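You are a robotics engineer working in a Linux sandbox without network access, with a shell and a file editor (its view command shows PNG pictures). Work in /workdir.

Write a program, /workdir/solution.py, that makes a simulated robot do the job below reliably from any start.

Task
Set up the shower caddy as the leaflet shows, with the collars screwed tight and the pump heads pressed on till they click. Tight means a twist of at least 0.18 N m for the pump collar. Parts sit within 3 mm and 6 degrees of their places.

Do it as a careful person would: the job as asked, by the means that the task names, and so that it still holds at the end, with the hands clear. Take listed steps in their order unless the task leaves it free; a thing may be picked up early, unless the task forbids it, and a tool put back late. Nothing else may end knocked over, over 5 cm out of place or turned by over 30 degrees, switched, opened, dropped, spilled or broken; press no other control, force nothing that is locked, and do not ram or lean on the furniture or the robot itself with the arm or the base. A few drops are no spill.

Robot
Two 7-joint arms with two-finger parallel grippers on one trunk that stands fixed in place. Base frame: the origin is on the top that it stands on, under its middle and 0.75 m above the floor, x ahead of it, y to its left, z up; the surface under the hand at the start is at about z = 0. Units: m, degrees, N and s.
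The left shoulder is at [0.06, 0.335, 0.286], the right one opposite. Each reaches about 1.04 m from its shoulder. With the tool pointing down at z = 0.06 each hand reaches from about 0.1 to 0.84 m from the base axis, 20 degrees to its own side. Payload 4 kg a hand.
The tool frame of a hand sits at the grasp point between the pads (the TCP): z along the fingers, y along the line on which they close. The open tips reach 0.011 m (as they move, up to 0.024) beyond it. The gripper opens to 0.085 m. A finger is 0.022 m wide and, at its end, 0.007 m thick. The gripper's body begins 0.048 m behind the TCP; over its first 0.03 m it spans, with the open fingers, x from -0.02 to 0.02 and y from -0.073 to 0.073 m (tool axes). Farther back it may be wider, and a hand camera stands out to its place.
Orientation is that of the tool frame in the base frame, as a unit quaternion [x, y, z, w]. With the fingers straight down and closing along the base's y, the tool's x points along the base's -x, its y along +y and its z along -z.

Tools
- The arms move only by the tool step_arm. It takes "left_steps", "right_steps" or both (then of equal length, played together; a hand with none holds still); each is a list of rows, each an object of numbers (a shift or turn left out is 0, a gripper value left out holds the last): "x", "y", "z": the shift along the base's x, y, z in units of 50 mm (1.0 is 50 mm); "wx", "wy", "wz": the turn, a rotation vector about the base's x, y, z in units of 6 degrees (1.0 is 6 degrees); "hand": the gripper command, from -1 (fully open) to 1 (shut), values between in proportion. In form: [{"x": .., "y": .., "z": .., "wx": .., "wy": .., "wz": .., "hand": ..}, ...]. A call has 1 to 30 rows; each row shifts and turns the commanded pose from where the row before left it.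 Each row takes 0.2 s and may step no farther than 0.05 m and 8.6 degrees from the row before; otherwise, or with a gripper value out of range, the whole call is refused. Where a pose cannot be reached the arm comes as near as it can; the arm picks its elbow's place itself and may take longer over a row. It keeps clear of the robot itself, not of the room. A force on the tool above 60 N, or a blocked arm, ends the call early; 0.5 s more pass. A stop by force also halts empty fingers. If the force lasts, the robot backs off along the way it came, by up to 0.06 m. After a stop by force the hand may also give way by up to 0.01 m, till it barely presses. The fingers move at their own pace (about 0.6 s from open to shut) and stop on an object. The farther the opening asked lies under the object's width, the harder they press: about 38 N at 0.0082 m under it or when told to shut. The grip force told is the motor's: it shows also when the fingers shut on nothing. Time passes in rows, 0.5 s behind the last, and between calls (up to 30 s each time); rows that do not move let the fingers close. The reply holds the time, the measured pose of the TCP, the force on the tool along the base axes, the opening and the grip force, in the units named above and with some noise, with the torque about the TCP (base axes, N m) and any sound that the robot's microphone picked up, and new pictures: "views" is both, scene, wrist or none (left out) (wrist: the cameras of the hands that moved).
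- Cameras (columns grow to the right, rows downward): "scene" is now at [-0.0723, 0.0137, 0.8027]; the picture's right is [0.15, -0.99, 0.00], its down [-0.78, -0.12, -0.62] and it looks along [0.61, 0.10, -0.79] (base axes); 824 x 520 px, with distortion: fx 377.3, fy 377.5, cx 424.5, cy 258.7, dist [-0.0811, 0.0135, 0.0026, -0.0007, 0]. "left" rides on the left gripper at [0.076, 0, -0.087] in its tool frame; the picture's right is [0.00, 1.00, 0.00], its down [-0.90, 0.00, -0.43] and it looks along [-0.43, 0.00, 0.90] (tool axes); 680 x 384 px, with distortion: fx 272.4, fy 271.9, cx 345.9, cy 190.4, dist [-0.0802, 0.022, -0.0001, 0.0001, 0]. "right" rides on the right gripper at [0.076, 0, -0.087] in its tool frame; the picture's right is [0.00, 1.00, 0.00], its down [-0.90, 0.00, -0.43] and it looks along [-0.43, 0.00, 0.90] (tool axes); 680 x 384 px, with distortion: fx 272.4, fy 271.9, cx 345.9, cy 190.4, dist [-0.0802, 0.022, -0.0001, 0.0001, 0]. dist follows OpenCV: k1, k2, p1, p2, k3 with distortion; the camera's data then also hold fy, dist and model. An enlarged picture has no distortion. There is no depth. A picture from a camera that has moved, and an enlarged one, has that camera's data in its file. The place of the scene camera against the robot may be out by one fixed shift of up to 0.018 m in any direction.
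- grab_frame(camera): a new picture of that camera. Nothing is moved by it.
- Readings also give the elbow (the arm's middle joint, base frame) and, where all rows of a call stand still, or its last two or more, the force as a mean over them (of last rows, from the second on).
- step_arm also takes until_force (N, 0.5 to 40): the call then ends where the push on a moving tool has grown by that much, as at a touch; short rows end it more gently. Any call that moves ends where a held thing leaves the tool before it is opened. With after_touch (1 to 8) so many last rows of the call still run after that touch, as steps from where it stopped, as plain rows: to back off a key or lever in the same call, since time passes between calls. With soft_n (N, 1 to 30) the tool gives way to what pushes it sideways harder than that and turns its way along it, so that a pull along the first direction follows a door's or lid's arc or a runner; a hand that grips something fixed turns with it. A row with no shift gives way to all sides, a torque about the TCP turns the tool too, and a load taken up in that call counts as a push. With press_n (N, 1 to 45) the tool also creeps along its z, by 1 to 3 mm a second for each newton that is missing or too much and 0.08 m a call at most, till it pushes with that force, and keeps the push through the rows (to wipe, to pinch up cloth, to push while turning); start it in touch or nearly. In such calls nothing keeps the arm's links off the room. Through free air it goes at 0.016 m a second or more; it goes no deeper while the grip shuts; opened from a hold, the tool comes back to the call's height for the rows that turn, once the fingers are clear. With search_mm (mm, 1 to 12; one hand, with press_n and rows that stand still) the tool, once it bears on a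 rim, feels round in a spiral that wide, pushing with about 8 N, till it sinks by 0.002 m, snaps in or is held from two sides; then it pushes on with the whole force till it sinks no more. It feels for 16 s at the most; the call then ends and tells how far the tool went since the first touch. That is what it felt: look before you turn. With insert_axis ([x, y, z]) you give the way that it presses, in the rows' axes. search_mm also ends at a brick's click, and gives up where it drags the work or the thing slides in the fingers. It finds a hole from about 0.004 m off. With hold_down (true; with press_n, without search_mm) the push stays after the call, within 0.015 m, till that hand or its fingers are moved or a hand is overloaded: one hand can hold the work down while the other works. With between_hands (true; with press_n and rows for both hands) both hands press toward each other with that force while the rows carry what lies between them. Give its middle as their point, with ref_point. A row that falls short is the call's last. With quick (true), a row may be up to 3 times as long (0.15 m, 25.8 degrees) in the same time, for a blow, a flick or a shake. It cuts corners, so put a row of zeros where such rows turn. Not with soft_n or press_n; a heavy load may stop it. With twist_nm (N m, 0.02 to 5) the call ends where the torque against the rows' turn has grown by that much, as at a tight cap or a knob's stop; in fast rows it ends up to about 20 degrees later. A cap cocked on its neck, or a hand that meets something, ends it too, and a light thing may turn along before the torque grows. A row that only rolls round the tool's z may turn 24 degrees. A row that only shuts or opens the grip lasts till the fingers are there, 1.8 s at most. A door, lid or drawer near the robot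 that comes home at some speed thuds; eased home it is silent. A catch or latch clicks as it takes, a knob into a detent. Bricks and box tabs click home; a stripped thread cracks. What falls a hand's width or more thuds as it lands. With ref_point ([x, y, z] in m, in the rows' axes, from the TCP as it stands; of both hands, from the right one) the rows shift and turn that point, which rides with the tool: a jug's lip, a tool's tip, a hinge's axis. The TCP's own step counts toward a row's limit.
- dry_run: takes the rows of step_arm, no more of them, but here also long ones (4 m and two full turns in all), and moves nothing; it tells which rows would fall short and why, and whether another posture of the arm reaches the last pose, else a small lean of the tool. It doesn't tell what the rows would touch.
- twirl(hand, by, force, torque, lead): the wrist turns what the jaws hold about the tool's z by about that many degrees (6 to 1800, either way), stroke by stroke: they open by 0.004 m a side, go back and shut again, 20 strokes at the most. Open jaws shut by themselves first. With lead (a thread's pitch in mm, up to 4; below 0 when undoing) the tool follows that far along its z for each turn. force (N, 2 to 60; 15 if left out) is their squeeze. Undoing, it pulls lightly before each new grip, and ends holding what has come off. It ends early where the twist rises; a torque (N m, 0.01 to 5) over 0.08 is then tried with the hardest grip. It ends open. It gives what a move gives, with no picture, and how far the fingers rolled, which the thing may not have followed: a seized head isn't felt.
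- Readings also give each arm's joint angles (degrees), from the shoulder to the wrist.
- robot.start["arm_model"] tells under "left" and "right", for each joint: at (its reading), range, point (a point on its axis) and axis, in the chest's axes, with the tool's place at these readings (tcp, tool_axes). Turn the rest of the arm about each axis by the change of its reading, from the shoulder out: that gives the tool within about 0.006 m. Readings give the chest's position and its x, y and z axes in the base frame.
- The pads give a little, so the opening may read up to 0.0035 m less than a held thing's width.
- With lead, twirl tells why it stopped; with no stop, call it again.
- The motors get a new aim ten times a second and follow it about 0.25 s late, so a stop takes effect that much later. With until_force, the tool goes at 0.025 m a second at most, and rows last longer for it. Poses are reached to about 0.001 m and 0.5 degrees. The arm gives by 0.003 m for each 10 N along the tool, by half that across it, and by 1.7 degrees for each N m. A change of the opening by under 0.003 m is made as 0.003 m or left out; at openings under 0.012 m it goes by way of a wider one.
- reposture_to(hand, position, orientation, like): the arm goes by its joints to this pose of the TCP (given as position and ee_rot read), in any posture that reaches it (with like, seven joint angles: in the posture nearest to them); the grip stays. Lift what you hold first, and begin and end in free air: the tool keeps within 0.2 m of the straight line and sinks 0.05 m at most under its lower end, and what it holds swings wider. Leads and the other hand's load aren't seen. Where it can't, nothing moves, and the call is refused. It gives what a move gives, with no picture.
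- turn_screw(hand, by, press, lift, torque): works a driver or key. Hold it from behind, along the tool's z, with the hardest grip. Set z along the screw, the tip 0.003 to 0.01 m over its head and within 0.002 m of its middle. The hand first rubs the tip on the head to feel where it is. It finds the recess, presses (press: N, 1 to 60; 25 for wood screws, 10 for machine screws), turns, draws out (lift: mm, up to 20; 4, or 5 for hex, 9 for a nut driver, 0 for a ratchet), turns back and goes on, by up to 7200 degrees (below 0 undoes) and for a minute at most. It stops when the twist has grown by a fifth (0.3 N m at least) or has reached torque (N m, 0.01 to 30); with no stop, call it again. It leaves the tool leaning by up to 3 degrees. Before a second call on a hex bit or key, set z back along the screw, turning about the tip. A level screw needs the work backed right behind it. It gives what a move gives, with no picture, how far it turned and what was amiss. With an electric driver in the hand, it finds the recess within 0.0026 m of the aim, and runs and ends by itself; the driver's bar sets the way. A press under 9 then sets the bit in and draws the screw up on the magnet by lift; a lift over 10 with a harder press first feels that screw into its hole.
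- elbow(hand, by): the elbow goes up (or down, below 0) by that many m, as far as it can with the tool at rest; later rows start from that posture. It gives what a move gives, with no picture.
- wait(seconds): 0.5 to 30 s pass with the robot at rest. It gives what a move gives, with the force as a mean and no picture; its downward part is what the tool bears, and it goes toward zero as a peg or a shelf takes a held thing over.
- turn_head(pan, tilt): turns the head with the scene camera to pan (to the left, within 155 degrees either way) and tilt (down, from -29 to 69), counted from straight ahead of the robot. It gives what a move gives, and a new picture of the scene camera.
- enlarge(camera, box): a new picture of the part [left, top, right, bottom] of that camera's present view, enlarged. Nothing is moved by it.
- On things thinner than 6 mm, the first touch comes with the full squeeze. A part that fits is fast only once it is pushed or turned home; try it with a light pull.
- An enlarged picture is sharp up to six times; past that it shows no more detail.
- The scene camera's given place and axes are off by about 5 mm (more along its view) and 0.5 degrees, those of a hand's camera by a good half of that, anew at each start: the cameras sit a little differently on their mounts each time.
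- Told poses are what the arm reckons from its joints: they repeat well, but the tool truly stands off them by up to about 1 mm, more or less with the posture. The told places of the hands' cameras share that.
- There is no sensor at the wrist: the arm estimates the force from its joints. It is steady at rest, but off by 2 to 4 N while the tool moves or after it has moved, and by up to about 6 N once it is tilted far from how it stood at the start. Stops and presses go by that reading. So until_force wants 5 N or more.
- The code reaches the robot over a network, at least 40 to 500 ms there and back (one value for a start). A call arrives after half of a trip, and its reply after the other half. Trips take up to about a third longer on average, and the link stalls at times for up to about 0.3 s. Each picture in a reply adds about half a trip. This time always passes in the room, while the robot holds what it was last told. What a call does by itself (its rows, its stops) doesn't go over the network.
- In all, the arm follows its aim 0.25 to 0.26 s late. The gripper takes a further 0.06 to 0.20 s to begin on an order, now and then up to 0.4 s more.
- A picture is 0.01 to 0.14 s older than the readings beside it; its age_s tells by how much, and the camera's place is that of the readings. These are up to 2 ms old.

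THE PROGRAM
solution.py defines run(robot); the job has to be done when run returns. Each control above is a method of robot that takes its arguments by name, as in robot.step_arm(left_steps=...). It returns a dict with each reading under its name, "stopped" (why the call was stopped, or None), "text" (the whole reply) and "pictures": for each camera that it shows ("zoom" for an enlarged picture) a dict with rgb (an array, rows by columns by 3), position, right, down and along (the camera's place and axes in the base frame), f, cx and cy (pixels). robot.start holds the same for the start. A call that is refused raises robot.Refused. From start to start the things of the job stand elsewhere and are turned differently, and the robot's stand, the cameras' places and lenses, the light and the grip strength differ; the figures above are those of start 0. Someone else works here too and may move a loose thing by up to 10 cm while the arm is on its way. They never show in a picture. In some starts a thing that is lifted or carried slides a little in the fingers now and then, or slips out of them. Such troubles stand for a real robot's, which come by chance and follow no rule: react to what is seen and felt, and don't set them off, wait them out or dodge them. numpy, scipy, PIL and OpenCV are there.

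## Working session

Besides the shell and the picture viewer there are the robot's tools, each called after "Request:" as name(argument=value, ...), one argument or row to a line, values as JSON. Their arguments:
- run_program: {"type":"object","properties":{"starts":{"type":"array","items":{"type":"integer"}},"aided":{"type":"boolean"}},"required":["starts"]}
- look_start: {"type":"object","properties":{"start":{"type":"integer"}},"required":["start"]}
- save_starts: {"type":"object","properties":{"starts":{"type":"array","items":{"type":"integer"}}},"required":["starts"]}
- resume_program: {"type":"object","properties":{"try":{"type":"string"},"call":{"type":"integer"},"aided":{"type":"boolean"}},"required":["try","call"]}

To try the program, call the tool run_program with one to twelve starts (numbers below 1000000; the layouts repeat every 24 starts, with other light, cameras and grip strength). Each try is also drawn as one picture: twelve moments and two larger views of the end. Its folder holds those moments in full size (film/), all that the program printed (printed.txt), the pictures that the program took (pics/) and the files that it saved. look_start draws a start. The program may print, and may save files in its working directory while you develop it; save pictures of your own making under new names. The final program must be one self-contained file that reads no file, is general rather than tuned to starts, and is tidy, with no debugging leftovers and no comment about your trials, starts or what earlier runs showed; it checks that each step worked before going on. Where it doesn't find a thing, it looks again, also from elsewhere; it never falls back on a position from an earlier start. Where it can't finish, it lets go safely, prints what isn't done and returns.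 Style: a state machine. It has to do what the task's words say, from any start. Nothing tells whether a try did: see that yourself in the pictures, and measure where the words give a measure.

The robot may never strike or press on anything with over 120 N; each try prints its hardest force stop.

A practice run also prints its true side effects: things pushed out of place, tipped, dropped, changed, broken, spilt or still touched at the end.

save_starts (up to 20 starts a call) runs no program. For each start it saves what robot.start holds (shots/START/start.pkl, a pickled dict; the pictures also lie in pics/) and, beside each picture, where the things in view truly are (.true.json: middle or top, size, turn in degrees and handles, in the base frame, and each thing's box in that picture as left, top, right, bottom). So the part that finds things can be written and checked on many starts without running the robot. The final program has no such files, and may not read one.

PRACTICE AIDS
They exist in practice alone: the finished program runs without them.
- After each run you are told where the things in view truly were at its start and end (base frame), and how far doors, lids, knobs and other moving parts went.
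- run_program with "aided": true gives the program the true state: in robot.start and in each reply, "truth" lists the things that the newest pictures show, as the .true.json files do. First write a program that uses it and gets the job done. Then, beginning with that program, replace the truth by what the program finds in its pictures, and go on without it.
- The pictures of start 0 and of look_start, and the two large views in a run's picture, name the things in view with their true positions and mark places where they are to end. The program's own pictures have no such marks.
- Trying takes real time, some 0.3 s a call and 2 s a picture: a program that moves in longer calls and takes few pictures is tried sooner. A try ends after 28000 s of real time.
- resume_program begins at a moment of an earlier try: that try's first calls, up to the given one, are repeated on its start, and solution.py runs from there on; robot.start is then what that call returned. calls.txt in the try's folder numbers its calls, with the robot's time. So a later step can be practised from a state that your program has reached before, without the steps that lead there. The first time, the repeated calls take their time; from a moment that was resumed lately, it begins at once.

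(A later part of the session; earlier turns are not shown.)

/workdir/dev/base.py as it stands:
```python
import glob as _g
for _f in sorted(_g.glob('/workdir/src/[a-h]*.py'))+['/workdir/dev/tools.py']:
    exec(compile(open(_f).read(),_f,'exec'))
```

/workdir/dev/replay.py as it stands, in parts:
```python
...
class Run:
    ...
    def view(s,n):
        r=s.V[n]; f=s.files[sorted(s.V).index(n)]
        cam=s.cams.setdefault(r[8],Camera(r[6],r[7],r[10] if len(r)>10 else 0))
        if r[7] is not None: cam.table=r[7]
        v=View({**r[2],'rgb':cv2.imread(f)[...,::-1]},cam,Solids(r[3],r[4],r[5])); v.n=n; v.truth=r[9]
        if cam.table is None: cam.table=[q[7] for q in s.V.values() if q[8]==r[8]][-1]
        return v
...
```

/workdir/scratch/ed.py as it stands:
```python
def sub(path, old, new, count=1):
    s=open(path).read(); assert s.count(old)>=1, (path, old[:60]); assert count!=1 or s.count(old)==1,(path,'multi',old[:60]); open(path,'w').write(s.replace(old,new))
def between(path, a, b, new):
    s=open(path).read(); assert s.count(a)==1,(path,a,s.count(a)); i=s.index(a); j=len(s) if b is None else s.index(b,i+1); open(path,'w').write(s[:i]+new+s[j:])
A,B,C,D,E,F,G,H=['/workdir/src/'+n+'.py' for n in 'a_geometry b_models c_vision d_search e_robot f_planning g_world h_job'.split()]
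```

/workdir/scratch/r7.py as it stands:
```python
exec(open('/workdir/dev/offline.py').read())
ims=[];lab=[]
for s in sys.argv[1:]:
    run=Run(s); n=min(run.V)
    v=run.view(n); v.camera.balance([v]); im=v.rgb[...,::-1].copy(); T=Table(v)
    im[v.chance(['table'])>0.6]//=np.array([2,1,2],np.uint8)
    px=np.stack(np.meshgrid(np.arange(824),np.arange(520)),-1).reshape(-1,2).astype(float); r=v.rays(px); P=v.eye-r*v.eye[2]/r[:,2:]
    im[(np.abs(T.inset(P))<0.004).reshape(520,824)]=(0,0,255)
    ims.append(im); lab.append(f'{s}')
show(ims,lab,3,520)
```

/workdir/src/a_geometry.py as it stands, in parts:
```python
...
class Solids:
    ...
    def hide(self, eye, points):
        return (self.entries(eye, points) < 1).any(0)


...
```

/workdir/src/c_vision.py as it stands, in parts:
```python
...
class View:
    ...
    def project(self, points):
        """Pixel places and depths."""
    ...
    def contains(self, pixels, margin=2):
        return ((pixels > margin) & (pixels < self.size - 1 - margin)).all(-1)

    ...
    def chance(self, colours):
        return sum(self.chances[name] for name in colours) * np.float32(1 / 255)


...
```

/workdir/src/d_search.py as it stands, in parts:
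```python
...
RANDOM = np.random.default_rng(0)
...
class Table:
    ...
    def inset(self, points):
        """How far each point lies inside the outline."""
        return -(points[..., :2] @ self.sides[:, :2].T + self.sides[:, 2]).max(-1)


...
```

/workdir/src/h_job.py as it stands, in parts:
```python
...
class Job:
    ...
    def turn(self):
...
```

```bash
cd /workdir && cat src/g_world.py
```

```text
# -------------------------------------------------- what is known of the table

CEILING = Solids(frame((0.5, 0, 0.135)), (0.9, 0.9, 0.135), [False])  # over all things, till the tall ones are known
MEMORY = 22  # how many pictures a search keeps


def levelled(pose, height):
    return frame(np.r_[pose[:2, 3], height], turn(Z, heading(pose[:3, 0])))


class World:
    """The things on the table, and the ways and looks that keep them known."""

    def __init__(self, rig, parts):
        self.rig, self.parts = rig, parts
        self.caddy = Thing("caddy", caddy_shape(), UPRIGHT)
        self.rack = Thing("rack", rack_shape(), UPRIGHT)
        self.tray = Thing("tray", tray_shape(), UPRIGHT)
        self.leaflet = Thing("leaflet", leaflet_shape(), np.array([np.eye(3), turn(Y, -99.5)]))
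        self.tub = Thing("tub", tub_shape(), UPRIGHT)
        self.fixtures = [self.caddy, self.rack, self.tray, self.leaflet, self.tub]
        self.placed = []  # the parts that ride with the caddy
        self.views = []  # pictures taken since anything was last moved
        self.unknown, self.table = CEILING, None
        self.first_view = None  # the scene before anything was touched

    def others(self, *things):
        return [thing for thing in self.fixtures + self.parts if thing.pose is not None and thing not in things]

    def obstacles(self, *without):
        return solids_of(self.others(*without)) + self.unknown + self.rig.body

    def space(self, arm, *without):
        """The room that an arm has once the other is parked."""
        other = self.rig.other(arm)
        return Space(arm, self.obstacles(*without) + other.solids_at(other.home))

    def move_caddy(self, pose):
        for part in self.placed:
            part.pose = pose @ inverse(self.caddy.pose) @ part.pose
        self.caddy.pose = pose

    def park(self, arm):
        if arm.parked:
            return
        if not self.travel(arm, arm.home, tries=200):
            if arm.load or arm.feel(raised(arm.tool, max(0.38 - arm.tool[2, 3], MM)), Z):
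                raise Setback(f"the {arm.name} arm has no clear way back")
            arm.reposture(arm.home)
        elif np.abs(arm.joints - arm.kinematics.solve(arm.home)[0]).max() > 25:
            with contextlib.suppress(arm.robot.Refused):
                arm.reposture(arm.home)

    def park_both(self):
        for arm in sorted(self.rig.arms, key=lambda arm: (bool(arm.load), arm.tool[2, 3])):
            self.park(arm)

    def travel(self, arm, goal, opening=None, tries=40):
        """Go to a pose round all known things; the other arm parks if it is idle. False if there is no way."""
        other = self.rig.other(arm)
        if goal is not arm.home and not other.load:
            self.park(other)
        arm.raise_elbow(0.02)
        load = apply(arm.hold, arm.load.shape.cloud) if arm.load else np.zeros((0, 3))
        space = Space(arm, self.obstacles(arm.load) + other.solids)
        route = plan_route(space, arm.tool, arm.joints, goal, opening or arm.opening, load, tries)
        if route:
            for poses in route.legs or [[]]:
                arm.follow(poses, opening)
                arm.raise_elbow(0.04)
        return bool(route)

    def look(self, middle, radius, distance, slants, arms=None, probes=None, variety=0.0, ignore=()):
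        """Add a picture of a place from a new side."""
        probes = dome(middle, 0.4 * radius) if probes is None else probes
        taken = [view.pose for view in self.views if norm(view.eye - middle) < 1.3 * distance
                 and view.contains(view.project(probes)[0]).mean() > 0.7]
        arms = arms or [arm for arm in self.rig.arms if arm.load] or self.rig.arms
        busy = sum((arm.solids for arm in self.rig.arms if arm.load and arm not in arms), Solids())
        hiders = solids_of(self.others(*ignore)) + self.rig.body + busy
        options = (viewpoints(arm, self.space(arm, arm.load) + busy.grown(0.02), hiders, middle, probes, distance, slants,
                              taken, variety) for arm in arms)
        for _, arm, tool in itertools.islice(heapq.merge(*options, key=lambda option: option[0]), 8):
            if self.travel(arm, tool, None if arm.load else OPEN, tries=10):
                self.views.append(self.rig.shoot(arm, dome(middle, radius)))
                return

    def find_fixture(self, thing, views, count, rejected=()):
        """The best finding of a fixture on the table, clear of the others and of some rejected places, or None."""
        others, clear = self.others(thing), 0.35 * np.ptp(thing.shape.hull[:, :2], axis=0).min()

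        def barred(points):
            taken = (solids_of(others).distances(points * (1, 1, 0)) < clear).any(0)
            return taken | close_to(points, rejected, clear) | (self.table.inset(points) < 0.02)

        return find(thing, views, others, self.table, count, barred)

    def place_flat_fixtures(self, views, count):
        for thing in self.fixtures:
            thing.pose = None
        for thing in self.fixtures[:3]:
            finding = self.find_fixture(thing, views, count)
            if finding is None:
                raise Setback(f"the {thing.name} is not to be seen")
            thing.pose = finding.pose

    def place_obstacle(self, thing, overview, enough):
        """Try the likely places of a thing in turn, with a hand's look at each, till its edges fit well enough."""
        findings, rejected = [], []
        for attempt in range(8):
            finding = self.find_fixture(thing, self.views + [overview], 8, rejected)
            if finding is None:
                break
            findings.append(finding)
            if finding.support > enough:
                break
            middle = apply(finding.pose, thing.shape.middle)
            if attempt % 2:
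                rejected.append(middle)
            else:
                self.look(middle, thing.shape.radius + 0.08, 0.48, (3, 15, 28, 40))
        if not findings:
            raise Setback(f"the {thing.name} is not to be seen")
        thing.pose = max(findings, key=lambda finding: finding.support).pose

    def calibrate(self, views, hiders=Solids(), **options):
        flat = self.fixtures[:3]
        for thing, pose in zip(flat, calibrate([(t.shape, t.pose) for t in flat], views, hiders, **options)):
            thing.pose = pose

    def survey_fixtures(self):
        """Find the caddy, the boards and what else stands about, and correct the cameras' mounts by them."""
        rig, flat = self.rig, self.fixtures[:3]
        self.views, self.unknown, overview = [], CEILING, rig.overview()
        self.tray.shape = tray_shape(stocked=True)
        rig.scene.balance([overview])
        self.table = Table(overview)
        self.place_flat_fixtures([overview], 5)
        rough = [thing.middle * (1, 1, 0) + 0.03 * Z for thing in flat]
        first_guess, glances = self.caddy.pose, [rig.glance(dome(place, 0.19)) for place in rough]
        glances += [rig.shoot(arm, dome(arm.kinematics.shoulder * (2, 1.5, 0), 0.3)) for arm in rig.arms]
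        for arm, board in zip(rig.arms, sorted(rough[1:], key=lambda place: -place[1])):
            for place, slants in ((rough[0], (3, 12, 22)), (board, (3, 12, 22)), (board, (25, 33)), (board, (25, 33))):
                self.look(place, 0.17, 0.48, slants, [arm], ignore=flat)
            arm.camera.balance([view for view in self.views if view.camera is arm.camera])
        self.place_flat_fixtures(self.views, 4)
        self.calibrate(self.views)
        rig.scene.mount[:3, 3] += overview.told[:3, :3].T @ (self.caddy.pose - first_guess)[:3, 3]
        self.calibrate(self.views + [overview], reaches=(16, 12, 8, 5, 3))
        self.views += glances
        self.calibrate(self.views)
        self.table, self.first_view = Table(overview), overview
        self.place_obstacle(self.leaflet, overview, 0.55)
        self.place_obstacle(self.tub, overview, SURE)
        for thing in flat:
            search = Search(thing, self.views, Surroundings(thing.shape, self.others(thing)), thing.middle, 0.01)
            if search.polished(thing.pose).support < 0.5:
                raise Setback(f"the {thing.name} is not where it seemed to be")
        self.unknown = Solids(frame((0.5, 0, 0.08)), (0.9, 0.9, 0.08), [False])
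        for arm in rig.arms[::-1]:
            for _ in range(3):
                self.look(self.caddy.middle, 0.17, 0.32, (10, 22, 33), [arm], variety=3, ignore=flat)
        self.calibrate(self.views)
        self.tray.shape = tray_shape()

    def survey_parts(self):
        """Note where the parts are: those with holders by their holders, the others by their looks."""
        holders = {"tube": [self.rack.pose @ at(0, y, 116) for y in (-75, 0, 75)],
                   "head": [self.rack.pose @ at(125, y, 22) for y in (-75, 0, 75)]}
        slots = [self.tray.pose @ at(0, y, 4, 90) for y in (-75, 0, 75)]
        for part in self.parts:
            if part.name in holders:
                part.pose, part.sure = holders[part.name].pop(), True
            elif part.name.endswith("plate"):
                around = Surroundings(part.shape, self.others())
                findings = [Search(part, self.views, around, apply(slot, part.shape.middle), 0.005).judge(slot)
                            for slot in slots]
                part.pose, part.sure = max(findings, key=lambda finding: finding.colour).pose, True
        for part in sorted(self.parts, key=lambda part: (part.name == "collar", -part.shape.radius)):
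            if part.pose is None:
                self.note(part, find(part, self.views, self.others(), self.table, 6 if part.name == "collar" else 3))
        self.unknown = Solids()
        self.first_view.robot += solids_of(self.parts)  # these hide what lay behind them
        for arm in self.rig.arms:
            for x in (-80, 100):
                self.look(apply(self.caddy.pose, np.array([x, 0, CADDY_TOP]) * MM), 0.11, 0.2, (10, 22, 33), [arm],
                          variety=3, ignore=[self.caddy])
        self.calibrate(self.views, solids_of(self.others(*self.fixtures[:3])), reaches=(3, 2, 1.5, 1.5))

    def review(self):
        """Start afresh with the scene camera's pictures of the caddy and the boards, the arms out of the way."""
        self.park_both()
        self.views = [self.rig.glance(dome(thing.middle, 0.19)) for thing in self.fixtures[:3]]
        self.track_caddy(self.views)

    def track_caddy(self, views):
        """Follow the caddy's small shifts. It counts as having slid farther only where that fits clearly better."""
        caddy = self.caddy
        near = self.sight(caddy, views, (1.5, 1.5, 0.5, 0.1, 0.1, 0.5))
        far = self.sight(caddy, views, (5, 5, 0.5, 0.1, 0.1, 2), [near.pose @ at(x) for x in (-18, -12, -6, 6, 12, 18)])
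        finding = far if far.support > near.support + 0.08 else near
        if finding.support < 0.3 and finding.seen > 0.03:
            self.relocate_caddy()
            raise Setback("the caddy is not where it was")
        self.move_caddy(levelled(finding.pose, 0))

    def relocate_caddy(self):
        """Find the caddy anew, with all that it holds."""
        self.views, riders = [], [self.caddy, *self.placed]
        self.unknown = Solids(frame(self.caddy.middle), (0.27, 0.27, 0.16), [True])
        try:
            for slants in ((3, 12, 22), (22, 33), (22, 33)):
                self.look(self.caddy.middle, 0.27, 0.45, slants, ignore=riders)
        finally:
            self.unknown = Solids()
        finding = find(self.caddy, self.views, self.others(*riders), self.table, 4)
        if finding is None or finding.support < 0.2:
            raise Setback("the caddy is not to be seen")
        self.move_caddy(levelled(finding.pose, 0))

    def note(self, part, finding):
        plausible = finding is not None and finding.plausible
        part.pose = finding.pose if plausible else None
        part.sure = plausible and finding.support > SURE

    def examine(self, part):
        """Look at a supposed part closely from two sides, and from a third if need be, and find its pose anew."""
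        middle, radius, poses = part.middle, part.shape.radius, [part.pose]
        self.look(middle, 1.3 * radius + 0.015, 0.22 + radius, (3, 12, 22, 33), ignore=[part])
        for slants in ((22, 33, 45), (22, 33, 45, 55)):
            self.look(middle, 1.3 * radius + 0.015, 0.22 + radius, slants, ignore=[part])
            self.views.append(self.rig.glance(dome(middle, 1.3 * radius)))
            search = Search(part, self.views, Surroundings(part.shape, self.others(part)), middle, max(0.25 * radius, 0.008))
            poses += [search.best(poses[-1:]).pose] + [search.best(heed=heed).pose for heed in (1, 0.4, 0.1)]
            finding = max(map(search.polished, poses), key=lambda finding: finding.merit)
            if not finding.plausible or finding.support > SURE + 0.13:
                break
            poses = [finding.pose]
        self.note(part, finding)

    def unseen(self, hints):
        """Points of the table that no picture shows, with how likely a lost part is to lie at each."""
        grid = np.array(list(itertools.product(spaced(0.05, 1.0, 0.02), spaced(-0.8, 0.8, 0.02), [0.02, 0.045])))
        solids = solids_of(self.others()) + self.rig.body
        grid = grid[(self.table.inset(grid) > 0) & (solids.distances(grid).min(0) > 0.005)]
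        worth = np.max([np.exp(-norm((grid - hint)[:, :2]) / 0.12) for hint in hints], 0)
        for view in self.views:
            pixels, depths = view.project(grid)
            shown = view.contains(pixels, 10) & (view.focal[0] / depths > 600)
            shown[shown] = ~(solids + view.robot).hide(view.eye, grid[shown])
            worth[shown] *= 0.1
        return grid, worth

    def explore(self, hints):
        """Look at the likeliest stretch of the table that has not been seen."""
        grid, worth = self.unseen(hints)
        near = norm(grid[:, None] - grid[np.argsort(-worth)[:150]]) < 0.11
        best = near[:, (worth @ near).argmax()]
        probes = grid[RANDOM.choice(np.flatnonzero(best), 40, p=worth[best] / worth[best].sum())]
        self.look(probes.mean(0), 0.18, 0.38, (3, 15, 28, 42), probes=probes)
        self.views = self.views[-MEMORY:] + [self.rig.glance(dome(probes.mean(0), 0.2))]

    def seek(self, part, seats):
        """Make sure of a missing or doubtful part: where it was, where it may have fallen, then where no one looked."""
        if part.pose is not None:
            self.examine(part)
            if part.sure:
                return True
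        part.pose, rejected = None, []
        self.park_both()
        if part.last is None:
            hints, guesses, still = [self.rack.middle, self.tray.middle], [], nowhere
        else:
            hints, guesses = [part.last[:3, 3] * (1, 1, 0)], [part.last, *seats]
            still = unchanged(self.first_view, self.rig.overview(), solids_of(self.others()))
        self.views += [self.rig.glance(dome(hint, 0.2)) for hint in hints]

        def barred(points):
            return still(points) | close_to(points, rejected, 0.02)

        for _ in range(10):
            self.note(part, find(part, self.views, self.others(), self.table, 6, barred, guesses))
            if part.pose is not None:
                rejected.append(part.middle)
                self.examine(part)
                if part.sure:
                    return True
            part.pose = None
            self.explore(hints)
        return False

    def sight(self, thing, views, doubt, starts=None, axes=None, reaches=(4, 2.5, 1.5, 1.2)):
        """The best fit of a thing to some pictures, starting from where it should be or from each of some poses."""
        shape, around = thing.shape, Surroundings(thing.shape, self.others(thing))
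        trials = [(thing.pose, reaches[-2:])] + [(start, reaches) for start in ([thing.pose] if starts is None else starts)]
        poses = [refine(shape, start, views, around.solids, doubt, steps, axes) for start, steps in trials]
        (support, seen), pose = max(((edge_support(shape, pose, views, around.solids), pose) for pose in poses),
                                    key=lambda pair: pair[0])
        finding = Search(thing, views, around, apply(pose, shape.middle), 0.002).judge(pose)
        return replace(finding, support=support, seen=seen)

    def check_way_up(self, part, views):
        """Catch a part that has been taken for its likeness on its head."""
        if upset_odds(part.shape, part.pose, views, solids_of(self.others(part))) > UPSET:
            part.pose = part.pose @ part.shape.upset
            for arm in self.rig.arms:
                if arm.load:
                    arm.hold = inverse(arm.tool) @ part.pose
            raise Setback("it is the other way up")

    def fit_load(self, arm, views, wobble):
        """How the load sits in the fingers. It counts as having slid only where that fits clearly better."""
        part, axes, play = arm.load, arm.tool[:3, :3], (3, 0.4 + wobble / 10, 3, wobble, 5, wobble)
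        firm = self.sight(part, views, np.full(6, 0.3), axes=axes, reaches=(2, 1.5, 1.2))
        slides = np.array([(x, 0, z, 0, tilt, 0) for x, z, tilt in
                           itertools.product((-6, 0, 6), (-6, 0, 5, 10, 16), (-8, 0, 8))])
        slides = slides + RANDOM.normal(size=slides.shape) * (0, 0, 0, wobble, 0, wobble / 2)
        pad = at(z=tip_reach(arm.opening) / MM - 8)
        starts = arm.tool @ nudged(pad, slides * np.repeat([MM, np.radians(1)], 3)) @ inverse(pad) @ arm.hold
        loose = self.sight(part, views, play, [part.pose, *starts], axes)
        loose = self.sight(part, views, play, [loose.pose], axes, (2, 1.5, 1.2))
        return loose if loose.support > firm.support + 0.06 else firm

    def sight_load(self, arm, views, wobble, wary):
        """Measure the load in the fingers; in any doubt the other hand's camera looks at it too, from two sides."""
        part, other = arm.load, self.rig.other(arm)
        finding, cloud, radius = self.fit_load(arm, views, wobble), apply(part.pose, part.shape.cloud), part.shape.radius
        if wary or finding.support < SURE + 0.05 or norm(apply(finding.pose, part.shape.cloud) - cloud).max() > 3 * MM:
            views = self.views = list(views)
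            for _ in range(2):
                self.look(part.middle, 1.2 * radius + 0.02, 0.24 + radius, (45, 60, 72), [other], thinned(cloud, 30),
                          ignore=[part])
            self.park(other)
            finding = self.fit_load(arm, views, wobble)
        part.pose, arm.hold = finding.pose, inverse(arm.tool) @ finding.pose
        if finding.support > SURE:
            self.check_way_up(part, views)
        return finding
```

```bash
cd /workdir && cat dev/offline.py && grep -n "table" src/e_robot.py src/f_planning.py src/h_job.py src/c_vision.py | head -20; ls runs | tail -30; ls shots | wc -l
```

```text
exec(open('/workdir/dev/replay.py').read().split("if __name__")[0])
class FR:
    Refused=KeyError
    def __init__(s,start): s.start=start
def job_at(run,n,name=None):
    r=[r for r in run.R if r[0]=='state' and r[1]<=n and name in (None,r[2])][-1]
    job=Job(FR(run.R[0][1])); w=job.world; d=r[7]
    for t,(_,p) in zip(w.fixtures+w.parts,r[3]): t.pose=p
    for t,s,l in zip(w.parts,d['sure'],d.get('last',[None]*19)): t.sure,t.last=s,l
    for st,(i,fast,done) in zip(job.steps,d['steps']):
        st.part=None if i is None else w.parts[i]; st.fast,st.done=fast,done
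        if st.part: w.placed.append(st.part)
    for c,(m,t) in zip([job.rig.scene]+[a.camera for a in job.rig.arms],d['mounts']): c.mount[:]=m; c.table=t
    for a,(tool,j,wd),(i,hold,hw) in zip(job.rig.arms,r[4],d['loads']):
        a.tool,a.joints,a.width=tool,j,wd; a.elbow=a.kinematics.elbows(tool); a.load=None if i is None else w.parts[i]; a.hold,a.held_width=hold,hw
    w.tray.shape=tray_shape(); w.unknown=Solids(); w.table=Table.__new__(Table); w.table.sides=r[5]
    job.step=job.steps[r[6]]; job.surveyed=True
    return job
src/f_planning.py:150:    """Clearance checks of one arm against fixed solids and the table."""
src/f_planning.py:352:def resting_places(part, table, around):
src/f_planning.py:353:    """Poses in which a part could be put down on free table: upright if it stands so, else the lowest first."""
src/f_planning.py:356:    room = np.minimum(around.distances(grid).min(0), table.inset(grid) - 0.05) - shape.radius
src/f_planning.py:462:def drags(part, kind, spaces, table):
src/f_planning.py:478:        if gaps.min() < min(gaps[0].min() - MM, 3 * MM) or table.inset(middle + shift) < part.shape.radius:
src/h_job.py:31:    SET_DOWN = enum.auto()  # put a part on the table, to take it anew or to have it out of the way
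src/h_job.py:203:        def by_the_table():
src/h_job.py:207:        for move in itertools.chain(*(itertools.islice(way(), 25) for way in (direct, by_both_hands, by_the_table))):
src/h_job.py:214:            self.slide = next(drags(self.part, self.kinds[self.part.name], spaces[self.part], self.world.table), None)
src/h_job.py:478:        places = list(resting_places(part, world.table, world.obstacles(part)))
src/c_vision.py:5:# Colours relative to the table's, as (brightness, red over green, blue over green) in logarithms:
src/c_vision.py:8:    "table": (4, -0.01, 0.00, 0.00, 0.160, -0.002, 0.015, 0.005, -0.001, 0.017),
src/c_vision.py:27:    """What is learnt about a camera: the error of its told pose and the colour in which it shows the table."""
src/c_vision.py:29:    table: np.ndarray = None
src/c_vision.py:34:        """Take the commonest pale green in the working area for the table."""
src/c_vision.py:48:        self.table = weight @ samples / weight.sum()
src/c_vision.py:117:        red, green, blue = cv2.split(np.log(smooth + 10) - self.camera.table.astype(np.float32))
src/c_vision.py:253:    """Fit the cameras' mounts together with (shape, pose) things that lie flat on the table."""
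021_start16
021_start20
021_start6
021_start9
022_start9
023_start24
023_start25
023_start28
023_start29
023_start38
023_start45
023_start47
024_start50
024_start51
024_start52
024_start53
024_start56
024_start60
024_start71
025_start51
026_start51
027_start51
028_start53
029_start55
029_start58
029_start61
029_start63
029_start65
029_start66
029_start72
24
```

```bash
cd /workdir && sed -n 1,135p src/c_vision.py; ls shots/0 shots/0/pics
```

```text
# ------------------------------------------------------------------- vision

# Colours relative to the table's, as (brightness, red over green, blue over green) in logarithms:
# the share of the picture, the mean, and the lower triangle of the spread.
COLOURS = {
    "table": (4, -0.01, 0.00, 0.00, 0.160, -0.002, 0.015, 0.005, -0.001, 0.017),
    "wood": (3, 0.04, 0.17, -0.14, 0.177, -0.008, 0.023, 0.013, -0.010, 0.024),
    "floor": (1, -1.15, 0.42, -0.12, 0.250, 0, 0.080, 0, 0, 0.060),
    "other": (1, -0.60, 0.10, -0.05, 0.600, 0, 0.400, 0, 0, 0.400),
    "grey": (1, -0.33, 0.05, 0.09, 0.141, 0.004, 0.015, 0.004, 0.001, 0.018),
    "white": (1, 0.11, 0.09, 0.01, 0.182, -0.020, 0.026, 0.029, -0.021, 0.027),
    "black": (1, -0.78, 0.13, -0.03, 0.254, 0.000, 0.043, -0.010, -0.074, 0.040),
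    "chrome": (0.5, -0.41, 0.11, 0.02, 0.332, -0.025, 0.030, 0.028, -0.038, 0.032),
    "bristle": (0.5, -0.46, 0.24, -0.28, 0.299, -0.013, 0.070, 0.021, -0.101, 0.036),
    "timber": (1, -0.25, 0.30, -0.38, 0.310, -0.034, 0.025, 0.062, -0.042, 0.049),
    "green": (1, 0.03, -0.05, -0.23, 0.200, -0.007, 0.032, 0.020, 0.008, 0.029),
    "teal": (1, -0.50, -0.53, -0.02, 0.274, 0.062, 0.268, 0.010, -0.029, 0.032),
    "purple": (1, -0.41, 0.38, 0.57, 0.233, -0.021, 0.085, -0.023, 0.140, 0.098),
    "orange": (1, -0.51, 0.57, -0.58, 0.271, -0.048, 0.089, 0.075, -0.146, 0.098),
}


@dataclass
class Camera:
    """What is learnt about a camera: the error of its told pose and the colour in which it shows the table."""
    mount: np.ndarray = field(default_factory=lambda: np.eye(4))
    table: np.ndarray = None
    slop: float = 0.0  # how far its pictures may disagree with where the hands reckon they are
    play: float = 4 * MM  # how far it may sit from its told place

    def balance(self, views):
        """Take the commonest pale green in the working area for the table."""
        area = np.array(list(itertools.product(spaced(0.25, 0.7, 0.01), spaced(-0.55, 0.55, 0.01), [0.0])))
        samples = []
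        for view in views:
            pixels, _ = view.project(area)
            x, y = pixels[view.contains(pixels) & ~view.robot.hide(view.eye, area)].astype(int).T
            samples.append(np.log(view.rgb[y, x] + 10.0))
        samples = np.vstack(samples)
        tints, tint = samples[:, [0, 2]] - samples[:, 1:2], np.array([-0.04, -0.1])
        prior = np.exp(-0.5 * norm((tints - tint) / (0.08, 0.15)) ** 2)
        prior *= samples[:, 1] > np.quantile(samples[:, 1], 0.3)
        for width in (0.06, 0.04, 0.03, 0.03, 0.03):
            weight = prior * np.exp(-0.5 * (norm(tints - tint) / width) ** 2) + 1e-12
            tint = weight @ tints / weight.sum()
        self.table = weight @ samples / weight.sum()


class View:
    """One picture with its camera and with the robot's own solids as they stood."""

    def __init__(self, picture, camera, robot=Solids()):
        self.rgb = np.ascontiguousarray(picture["rgb"])
        left, _, right = np.linalg.svd(np.c_[picture["right"], picture["down"], picture["along"]])
        self.told = frame(picture["position"], left @ right)
        self.camera, self.robot = camera, robot
        self.focal = np.array([picture["f"], picture.get("fy", picture["f"])])
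        self.middle = np.array([picture["cx"], picture["cy"]])
        self.lens = np.array(picture.get("dist", np.zeros(5)), float)
        self.size = np.array(self.rgb.shape[1::-1])

    @property
    def pose(self):
        return self.told @ self.camera.mount

    @property
    def eye(self):
        return self.pose[:3, 3]

    def project(self, points):
        """Pixel places and depths."""
        pose = self.pose
        local = (points - pose[:3, 3]) @ pose[:3, :3]
        depth = np.maximum(local[..., 2], 1e-3)
        flat = local[..., :2] / depth[..., None]
        if self.lens.any():
            k1, k2, p1, p2, _ = self.lens
            x, y = flat[..., 0], flat[..., 1]
            r2 = np.minimum(x * x + y * y, 4)
            flat = flat * (1 + r2 * (k1 + k2 * r2))[..., None] + np.stack(
                [2 * p1 * x * y + p2 * (r2 + 2 * x * x), p1 * (r2 + 2 * y * y) + 2 * p2 * x * y], -1)
        return flat * self.focal + self.middle, depth

    def rays(self, pixels):
        """Directions of unit depth through the pixels."""
        flat = ((pixels - self.middle) / self.focal).reshape(-1, 1, 2)
        flat = cv2.undistortPoints(flat, np.eye(3), self.lens)[:, 0]
        return spin(self.pose, np.c_[flat, np.ones(len(flat))])

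    def contains(self, pixels, margin=2):
        return ((pixels > margin) & (pixels < self.size - 1 - margin)).all(-1)

    def box_round(self, points):
        """The part of the picture that shows the points, no smaller than is sharp when enlarged; else the whole."""
        pixels, _ = self.project(points)
        low, high = np.maximum(pixels.min(0), 0), np.minimum(pixels.max(0), self.size)
        if (high - low).min() < 4:
            low, high = 0, self.size
        half = np.clip((high - low) / 2 + 3, self.size / 11, self.size / 2)
        middle = np.clip((low + high) / 2, half, self.size - half)
        return np.r_[middle - half, middle + half].astype(int).tolist()

    @functools.lru_cache(maxsize=14)
    def slopes(self, blur):
        """Colour gradients along x and y, as step heights relative to the local brightness."""
        smooth = cv2.GaussianBlur(self.rgb.astype(np.float32), (0, 0), blur)
        level = cv2.GaussianBlur(smooth.mean(2), (0, 0), 2 + 2 * blur)[..., None] + 30
        gain = np.float32(2.5 * np.hypot(blur, 1) / 8) / level
        return [cv2.Sobel(smooth, -1, *order) * gain for order in ((1, 0), (0, 1))]

    def chances(self):
        """Each colour's chance at each pixel, in 255ths; a clipped channel counts as at least that bright."""
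        smooth = cv2.GaussianBlur(self.rgb.astype(np.float32), (0, 0), 0.8)
        red, green, blue = cv2.split(np.log(smooth + 10) - self.camera.table.astype(np.float32))
        light, warm, cool = (red + green + blue) / 3, red - green, blue - green
        clipped = smooth[..., 0] > 248, smooth[..., 1] > 248
        chances = {}
        for name, (share, l, w, c, ll, wl, ww, cl, cw, cc) in COLOURS.items():
            first = (light - l) / ll
            second, third = warm - w - wl * first, cool - c - cl * first
            second = np.where(clipped[0] & (second < 0), 0.2 * second, second) / ww
            third = (np.where(clipped[1] & (third > 0), 0.3 * third, third) - cw * second) / cc
            chances[name] = share / (ll * ww * cc) / np.square(np.square(5 + first ** 2 + second ** 2 + third ** 2))
        total = sum(chances.values())
        return {name: (255 * chance / total).astype(np.uint8) for name, chance in chances.items()}

    def chance(self, colours):
        return sum(self.chances[name] for name in colours) * np.float32(1 / 255)


def sample(image, pixels):
    """Bilinear values at a 2-D array of pixel places."""
shots/0:
pics
start.pkl

shots/0/pics:
000_left.json
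000_left.png
000_left.true.json
000_right.json
000_right.png
000_right.true.json
000_scene.json
000_scene.png
000_scene.true.json
```

```bash
cd /workdir && export OMP_NUM_THREADS=1 OPENBLAS_NUM_THREADS=1 && python3 scratch/r7.py 029_start55 029_start61 023_start47 029_start63 029_start72 024_start53
```

```text
(no output)
```

View /workdir/scratch/o.png

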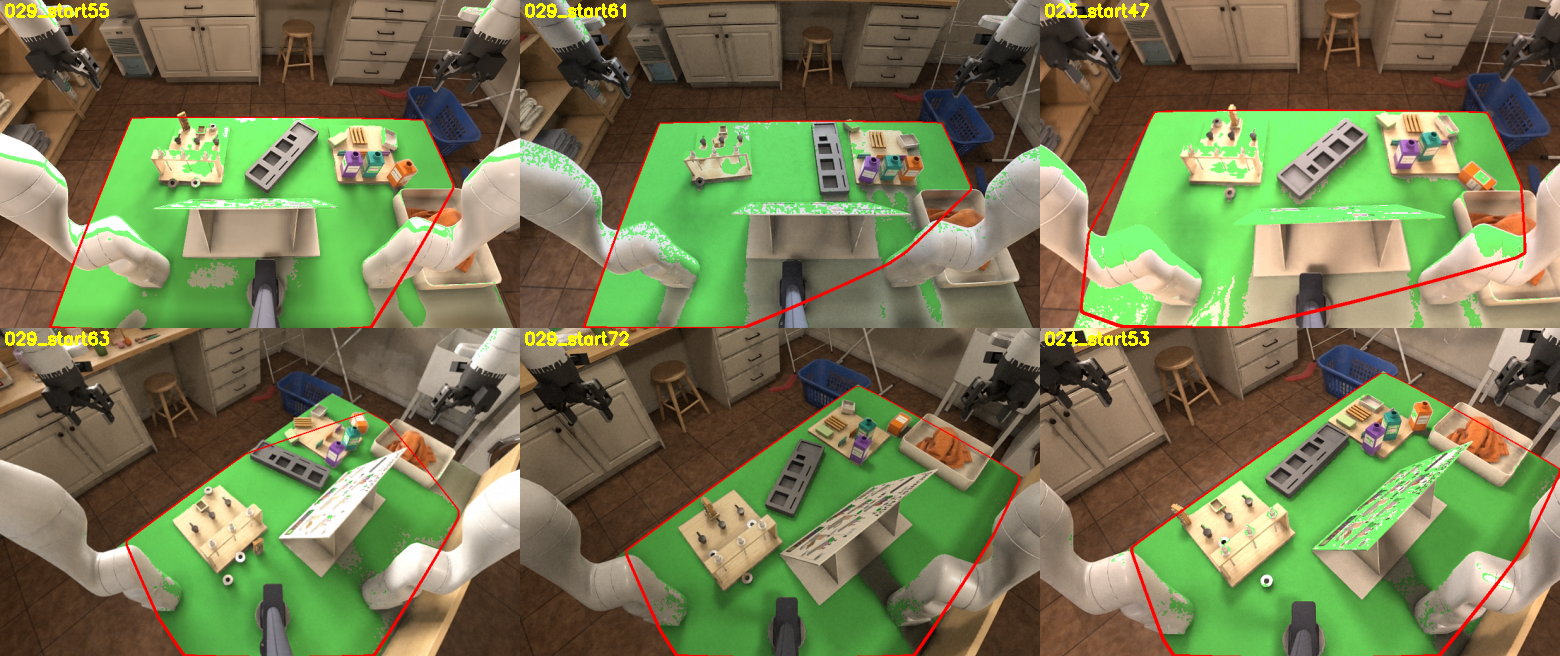

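```bash
cd /workdir/scratch && cat > e1.py <<'EOF'
from ed import *
between(D,'class Table:','    def inset(self, points):','''def richest_span(places, votes):
    """The stretch of a line in which the votes add up to the most: its two ends."""
    order = np.argsort(places)
    total = np.cumsum(votes[order])
    high = (total - np.minimum.accumulate(total)).argmax()
    return places[order[[total[:high + 1].argmin(), high]]]


class Table:
    """The table top: the rectangle that takes in the most of its colour and the least floor in a picture."""

    def __init__(self, view):
        grid = RANDOM.uniform((-0.3, -1.1, 0), (1.4, 1.1, 0), (40000, 3))
        grid = grid[view.contains(view.project(grid)[0]) & ~view.robot.hide(view.eye, grid)]
        x, y = view.project(grid)[0].astype(int).T
        votes, most = (view.chance(["table"]) - view.chance(["floor"]) - 0.1)[y, x], -np.inf
        for axes in turn(Z, np.arange(90))[:, :2, :2]:
            places, within, spans = axes @ grid[:, :2].T, np.ones((2, len(grid)), bool), np.zeros((2, 2))
            for i in (0, 1, 0, 1):
                spans[i] = low, high = richest_span(places[i], votes * within[1 - i])
                within[i] = (places[i] >= low) & (places[i] <= high)
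            if votes[within.all(0)].sum() > most:
                most = votes[within.all(0)].sum()
                self.sides = np.r_[np.c_[-axes, spans[:, 0]], np.c_[axes, -spans[:, 1]]]

''')
EOF
python3 e1.py && cd .. && export OMP_NUM_THREADS=1 OPENBLAS_NUM_THREADS=1 && sed -i 's/show(ims,lab,3,520)/show(ims,lab,4,400)/' scratch/r7.py && head -20 dev/replay.py && time python3 scratch/r7.py $(ls runs | grep -E "^02[2349]")
```

```text
exec(open('/workdir/dev/base.py').read())
import time,os
KINDS=make_kinds()
SH={k:v.shape for k,v in KINDS.items()}; SH.update(caddy=caddy_shape(),rack=rack_shape(),tray=tray_shape(),leaflet=leaflet_shape(),tub=tub_shape())
class Run:
    def __init__(s,name):
        s.dir=glob.glob(f'/workdir/runs/{name}*')[0] if not os.path.isdir('/workdir/runs/'+name) else '/workdir/runs/'+name
        s.R=pickle.load(open(s.dir+'/rec.pkl','rb')); s.V={r[1]:r for r in s.R if r[0]=='view'}; s.cams={}
        s.files=sorted((p for p in glob.glob(s.dir+'/pics/*.png') if not os.path.basename(p).startswith('000')),key=lambda p:int(os.path.basename(p).split('_')[0]))
    def view(s,n):
        r=s.V[n]; f=s.files[sorted(s.V).index(n)]
        cam=s.cams.setdefault(r[8],Camera(r[6],r[7],r[10] if len(r)>10 else 0))
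        if r[7] is not None: cam.table=r[7]
        v=View({**r[2],'rgb':cv2.imread(f)[...,::-1]},cam,Solids(r[3],r[4],r[5])); v.n=n; v.truth=r[9]
        if cam.table is None: cam.table=[q[7] for q in s.V.values() if q[8]==r[8]][-1]
        return v
    def sights(s,n): return [r for r in s.R if r[0]=='sight' and r[1]==n]
    def state(s,n): return [r for r in s.R if r[0]=='state' and r[1]<=n][-1]
def things(L): return [Thing(n,SH[n],None,p,True) for n,p in L if p is not None]
def overlay(run,n):Traceback (most recent call last):
  File "/workdir/scratch/r7.py", line 8, in <module>
    im[(np.abs(T.inset(P))<0.004).reshape(520,824)]=(0,0,255)
    ~~^^^^^^^^^^^^^^^^^^^^^^^^^^^^^^^^^^^^^^^^^^^^^
IndexError: boolean index did not match indexed array along axis 0; size of axis is 385 but size of corresponding boolean axis is 520

real	0m3.314s
user	0m3.130s
sys	0m0.181s
```

```bash
cd /workdir && export OMP_NUM_THREADS=1 OPENBLAS_NUM_THREADS=1 && time python3 scratch/r7.py $(ls runs | grep -E "^02[349]")
```

```text
real	0m12.708s
user	0m12.150s
sys	0m0.535s
```

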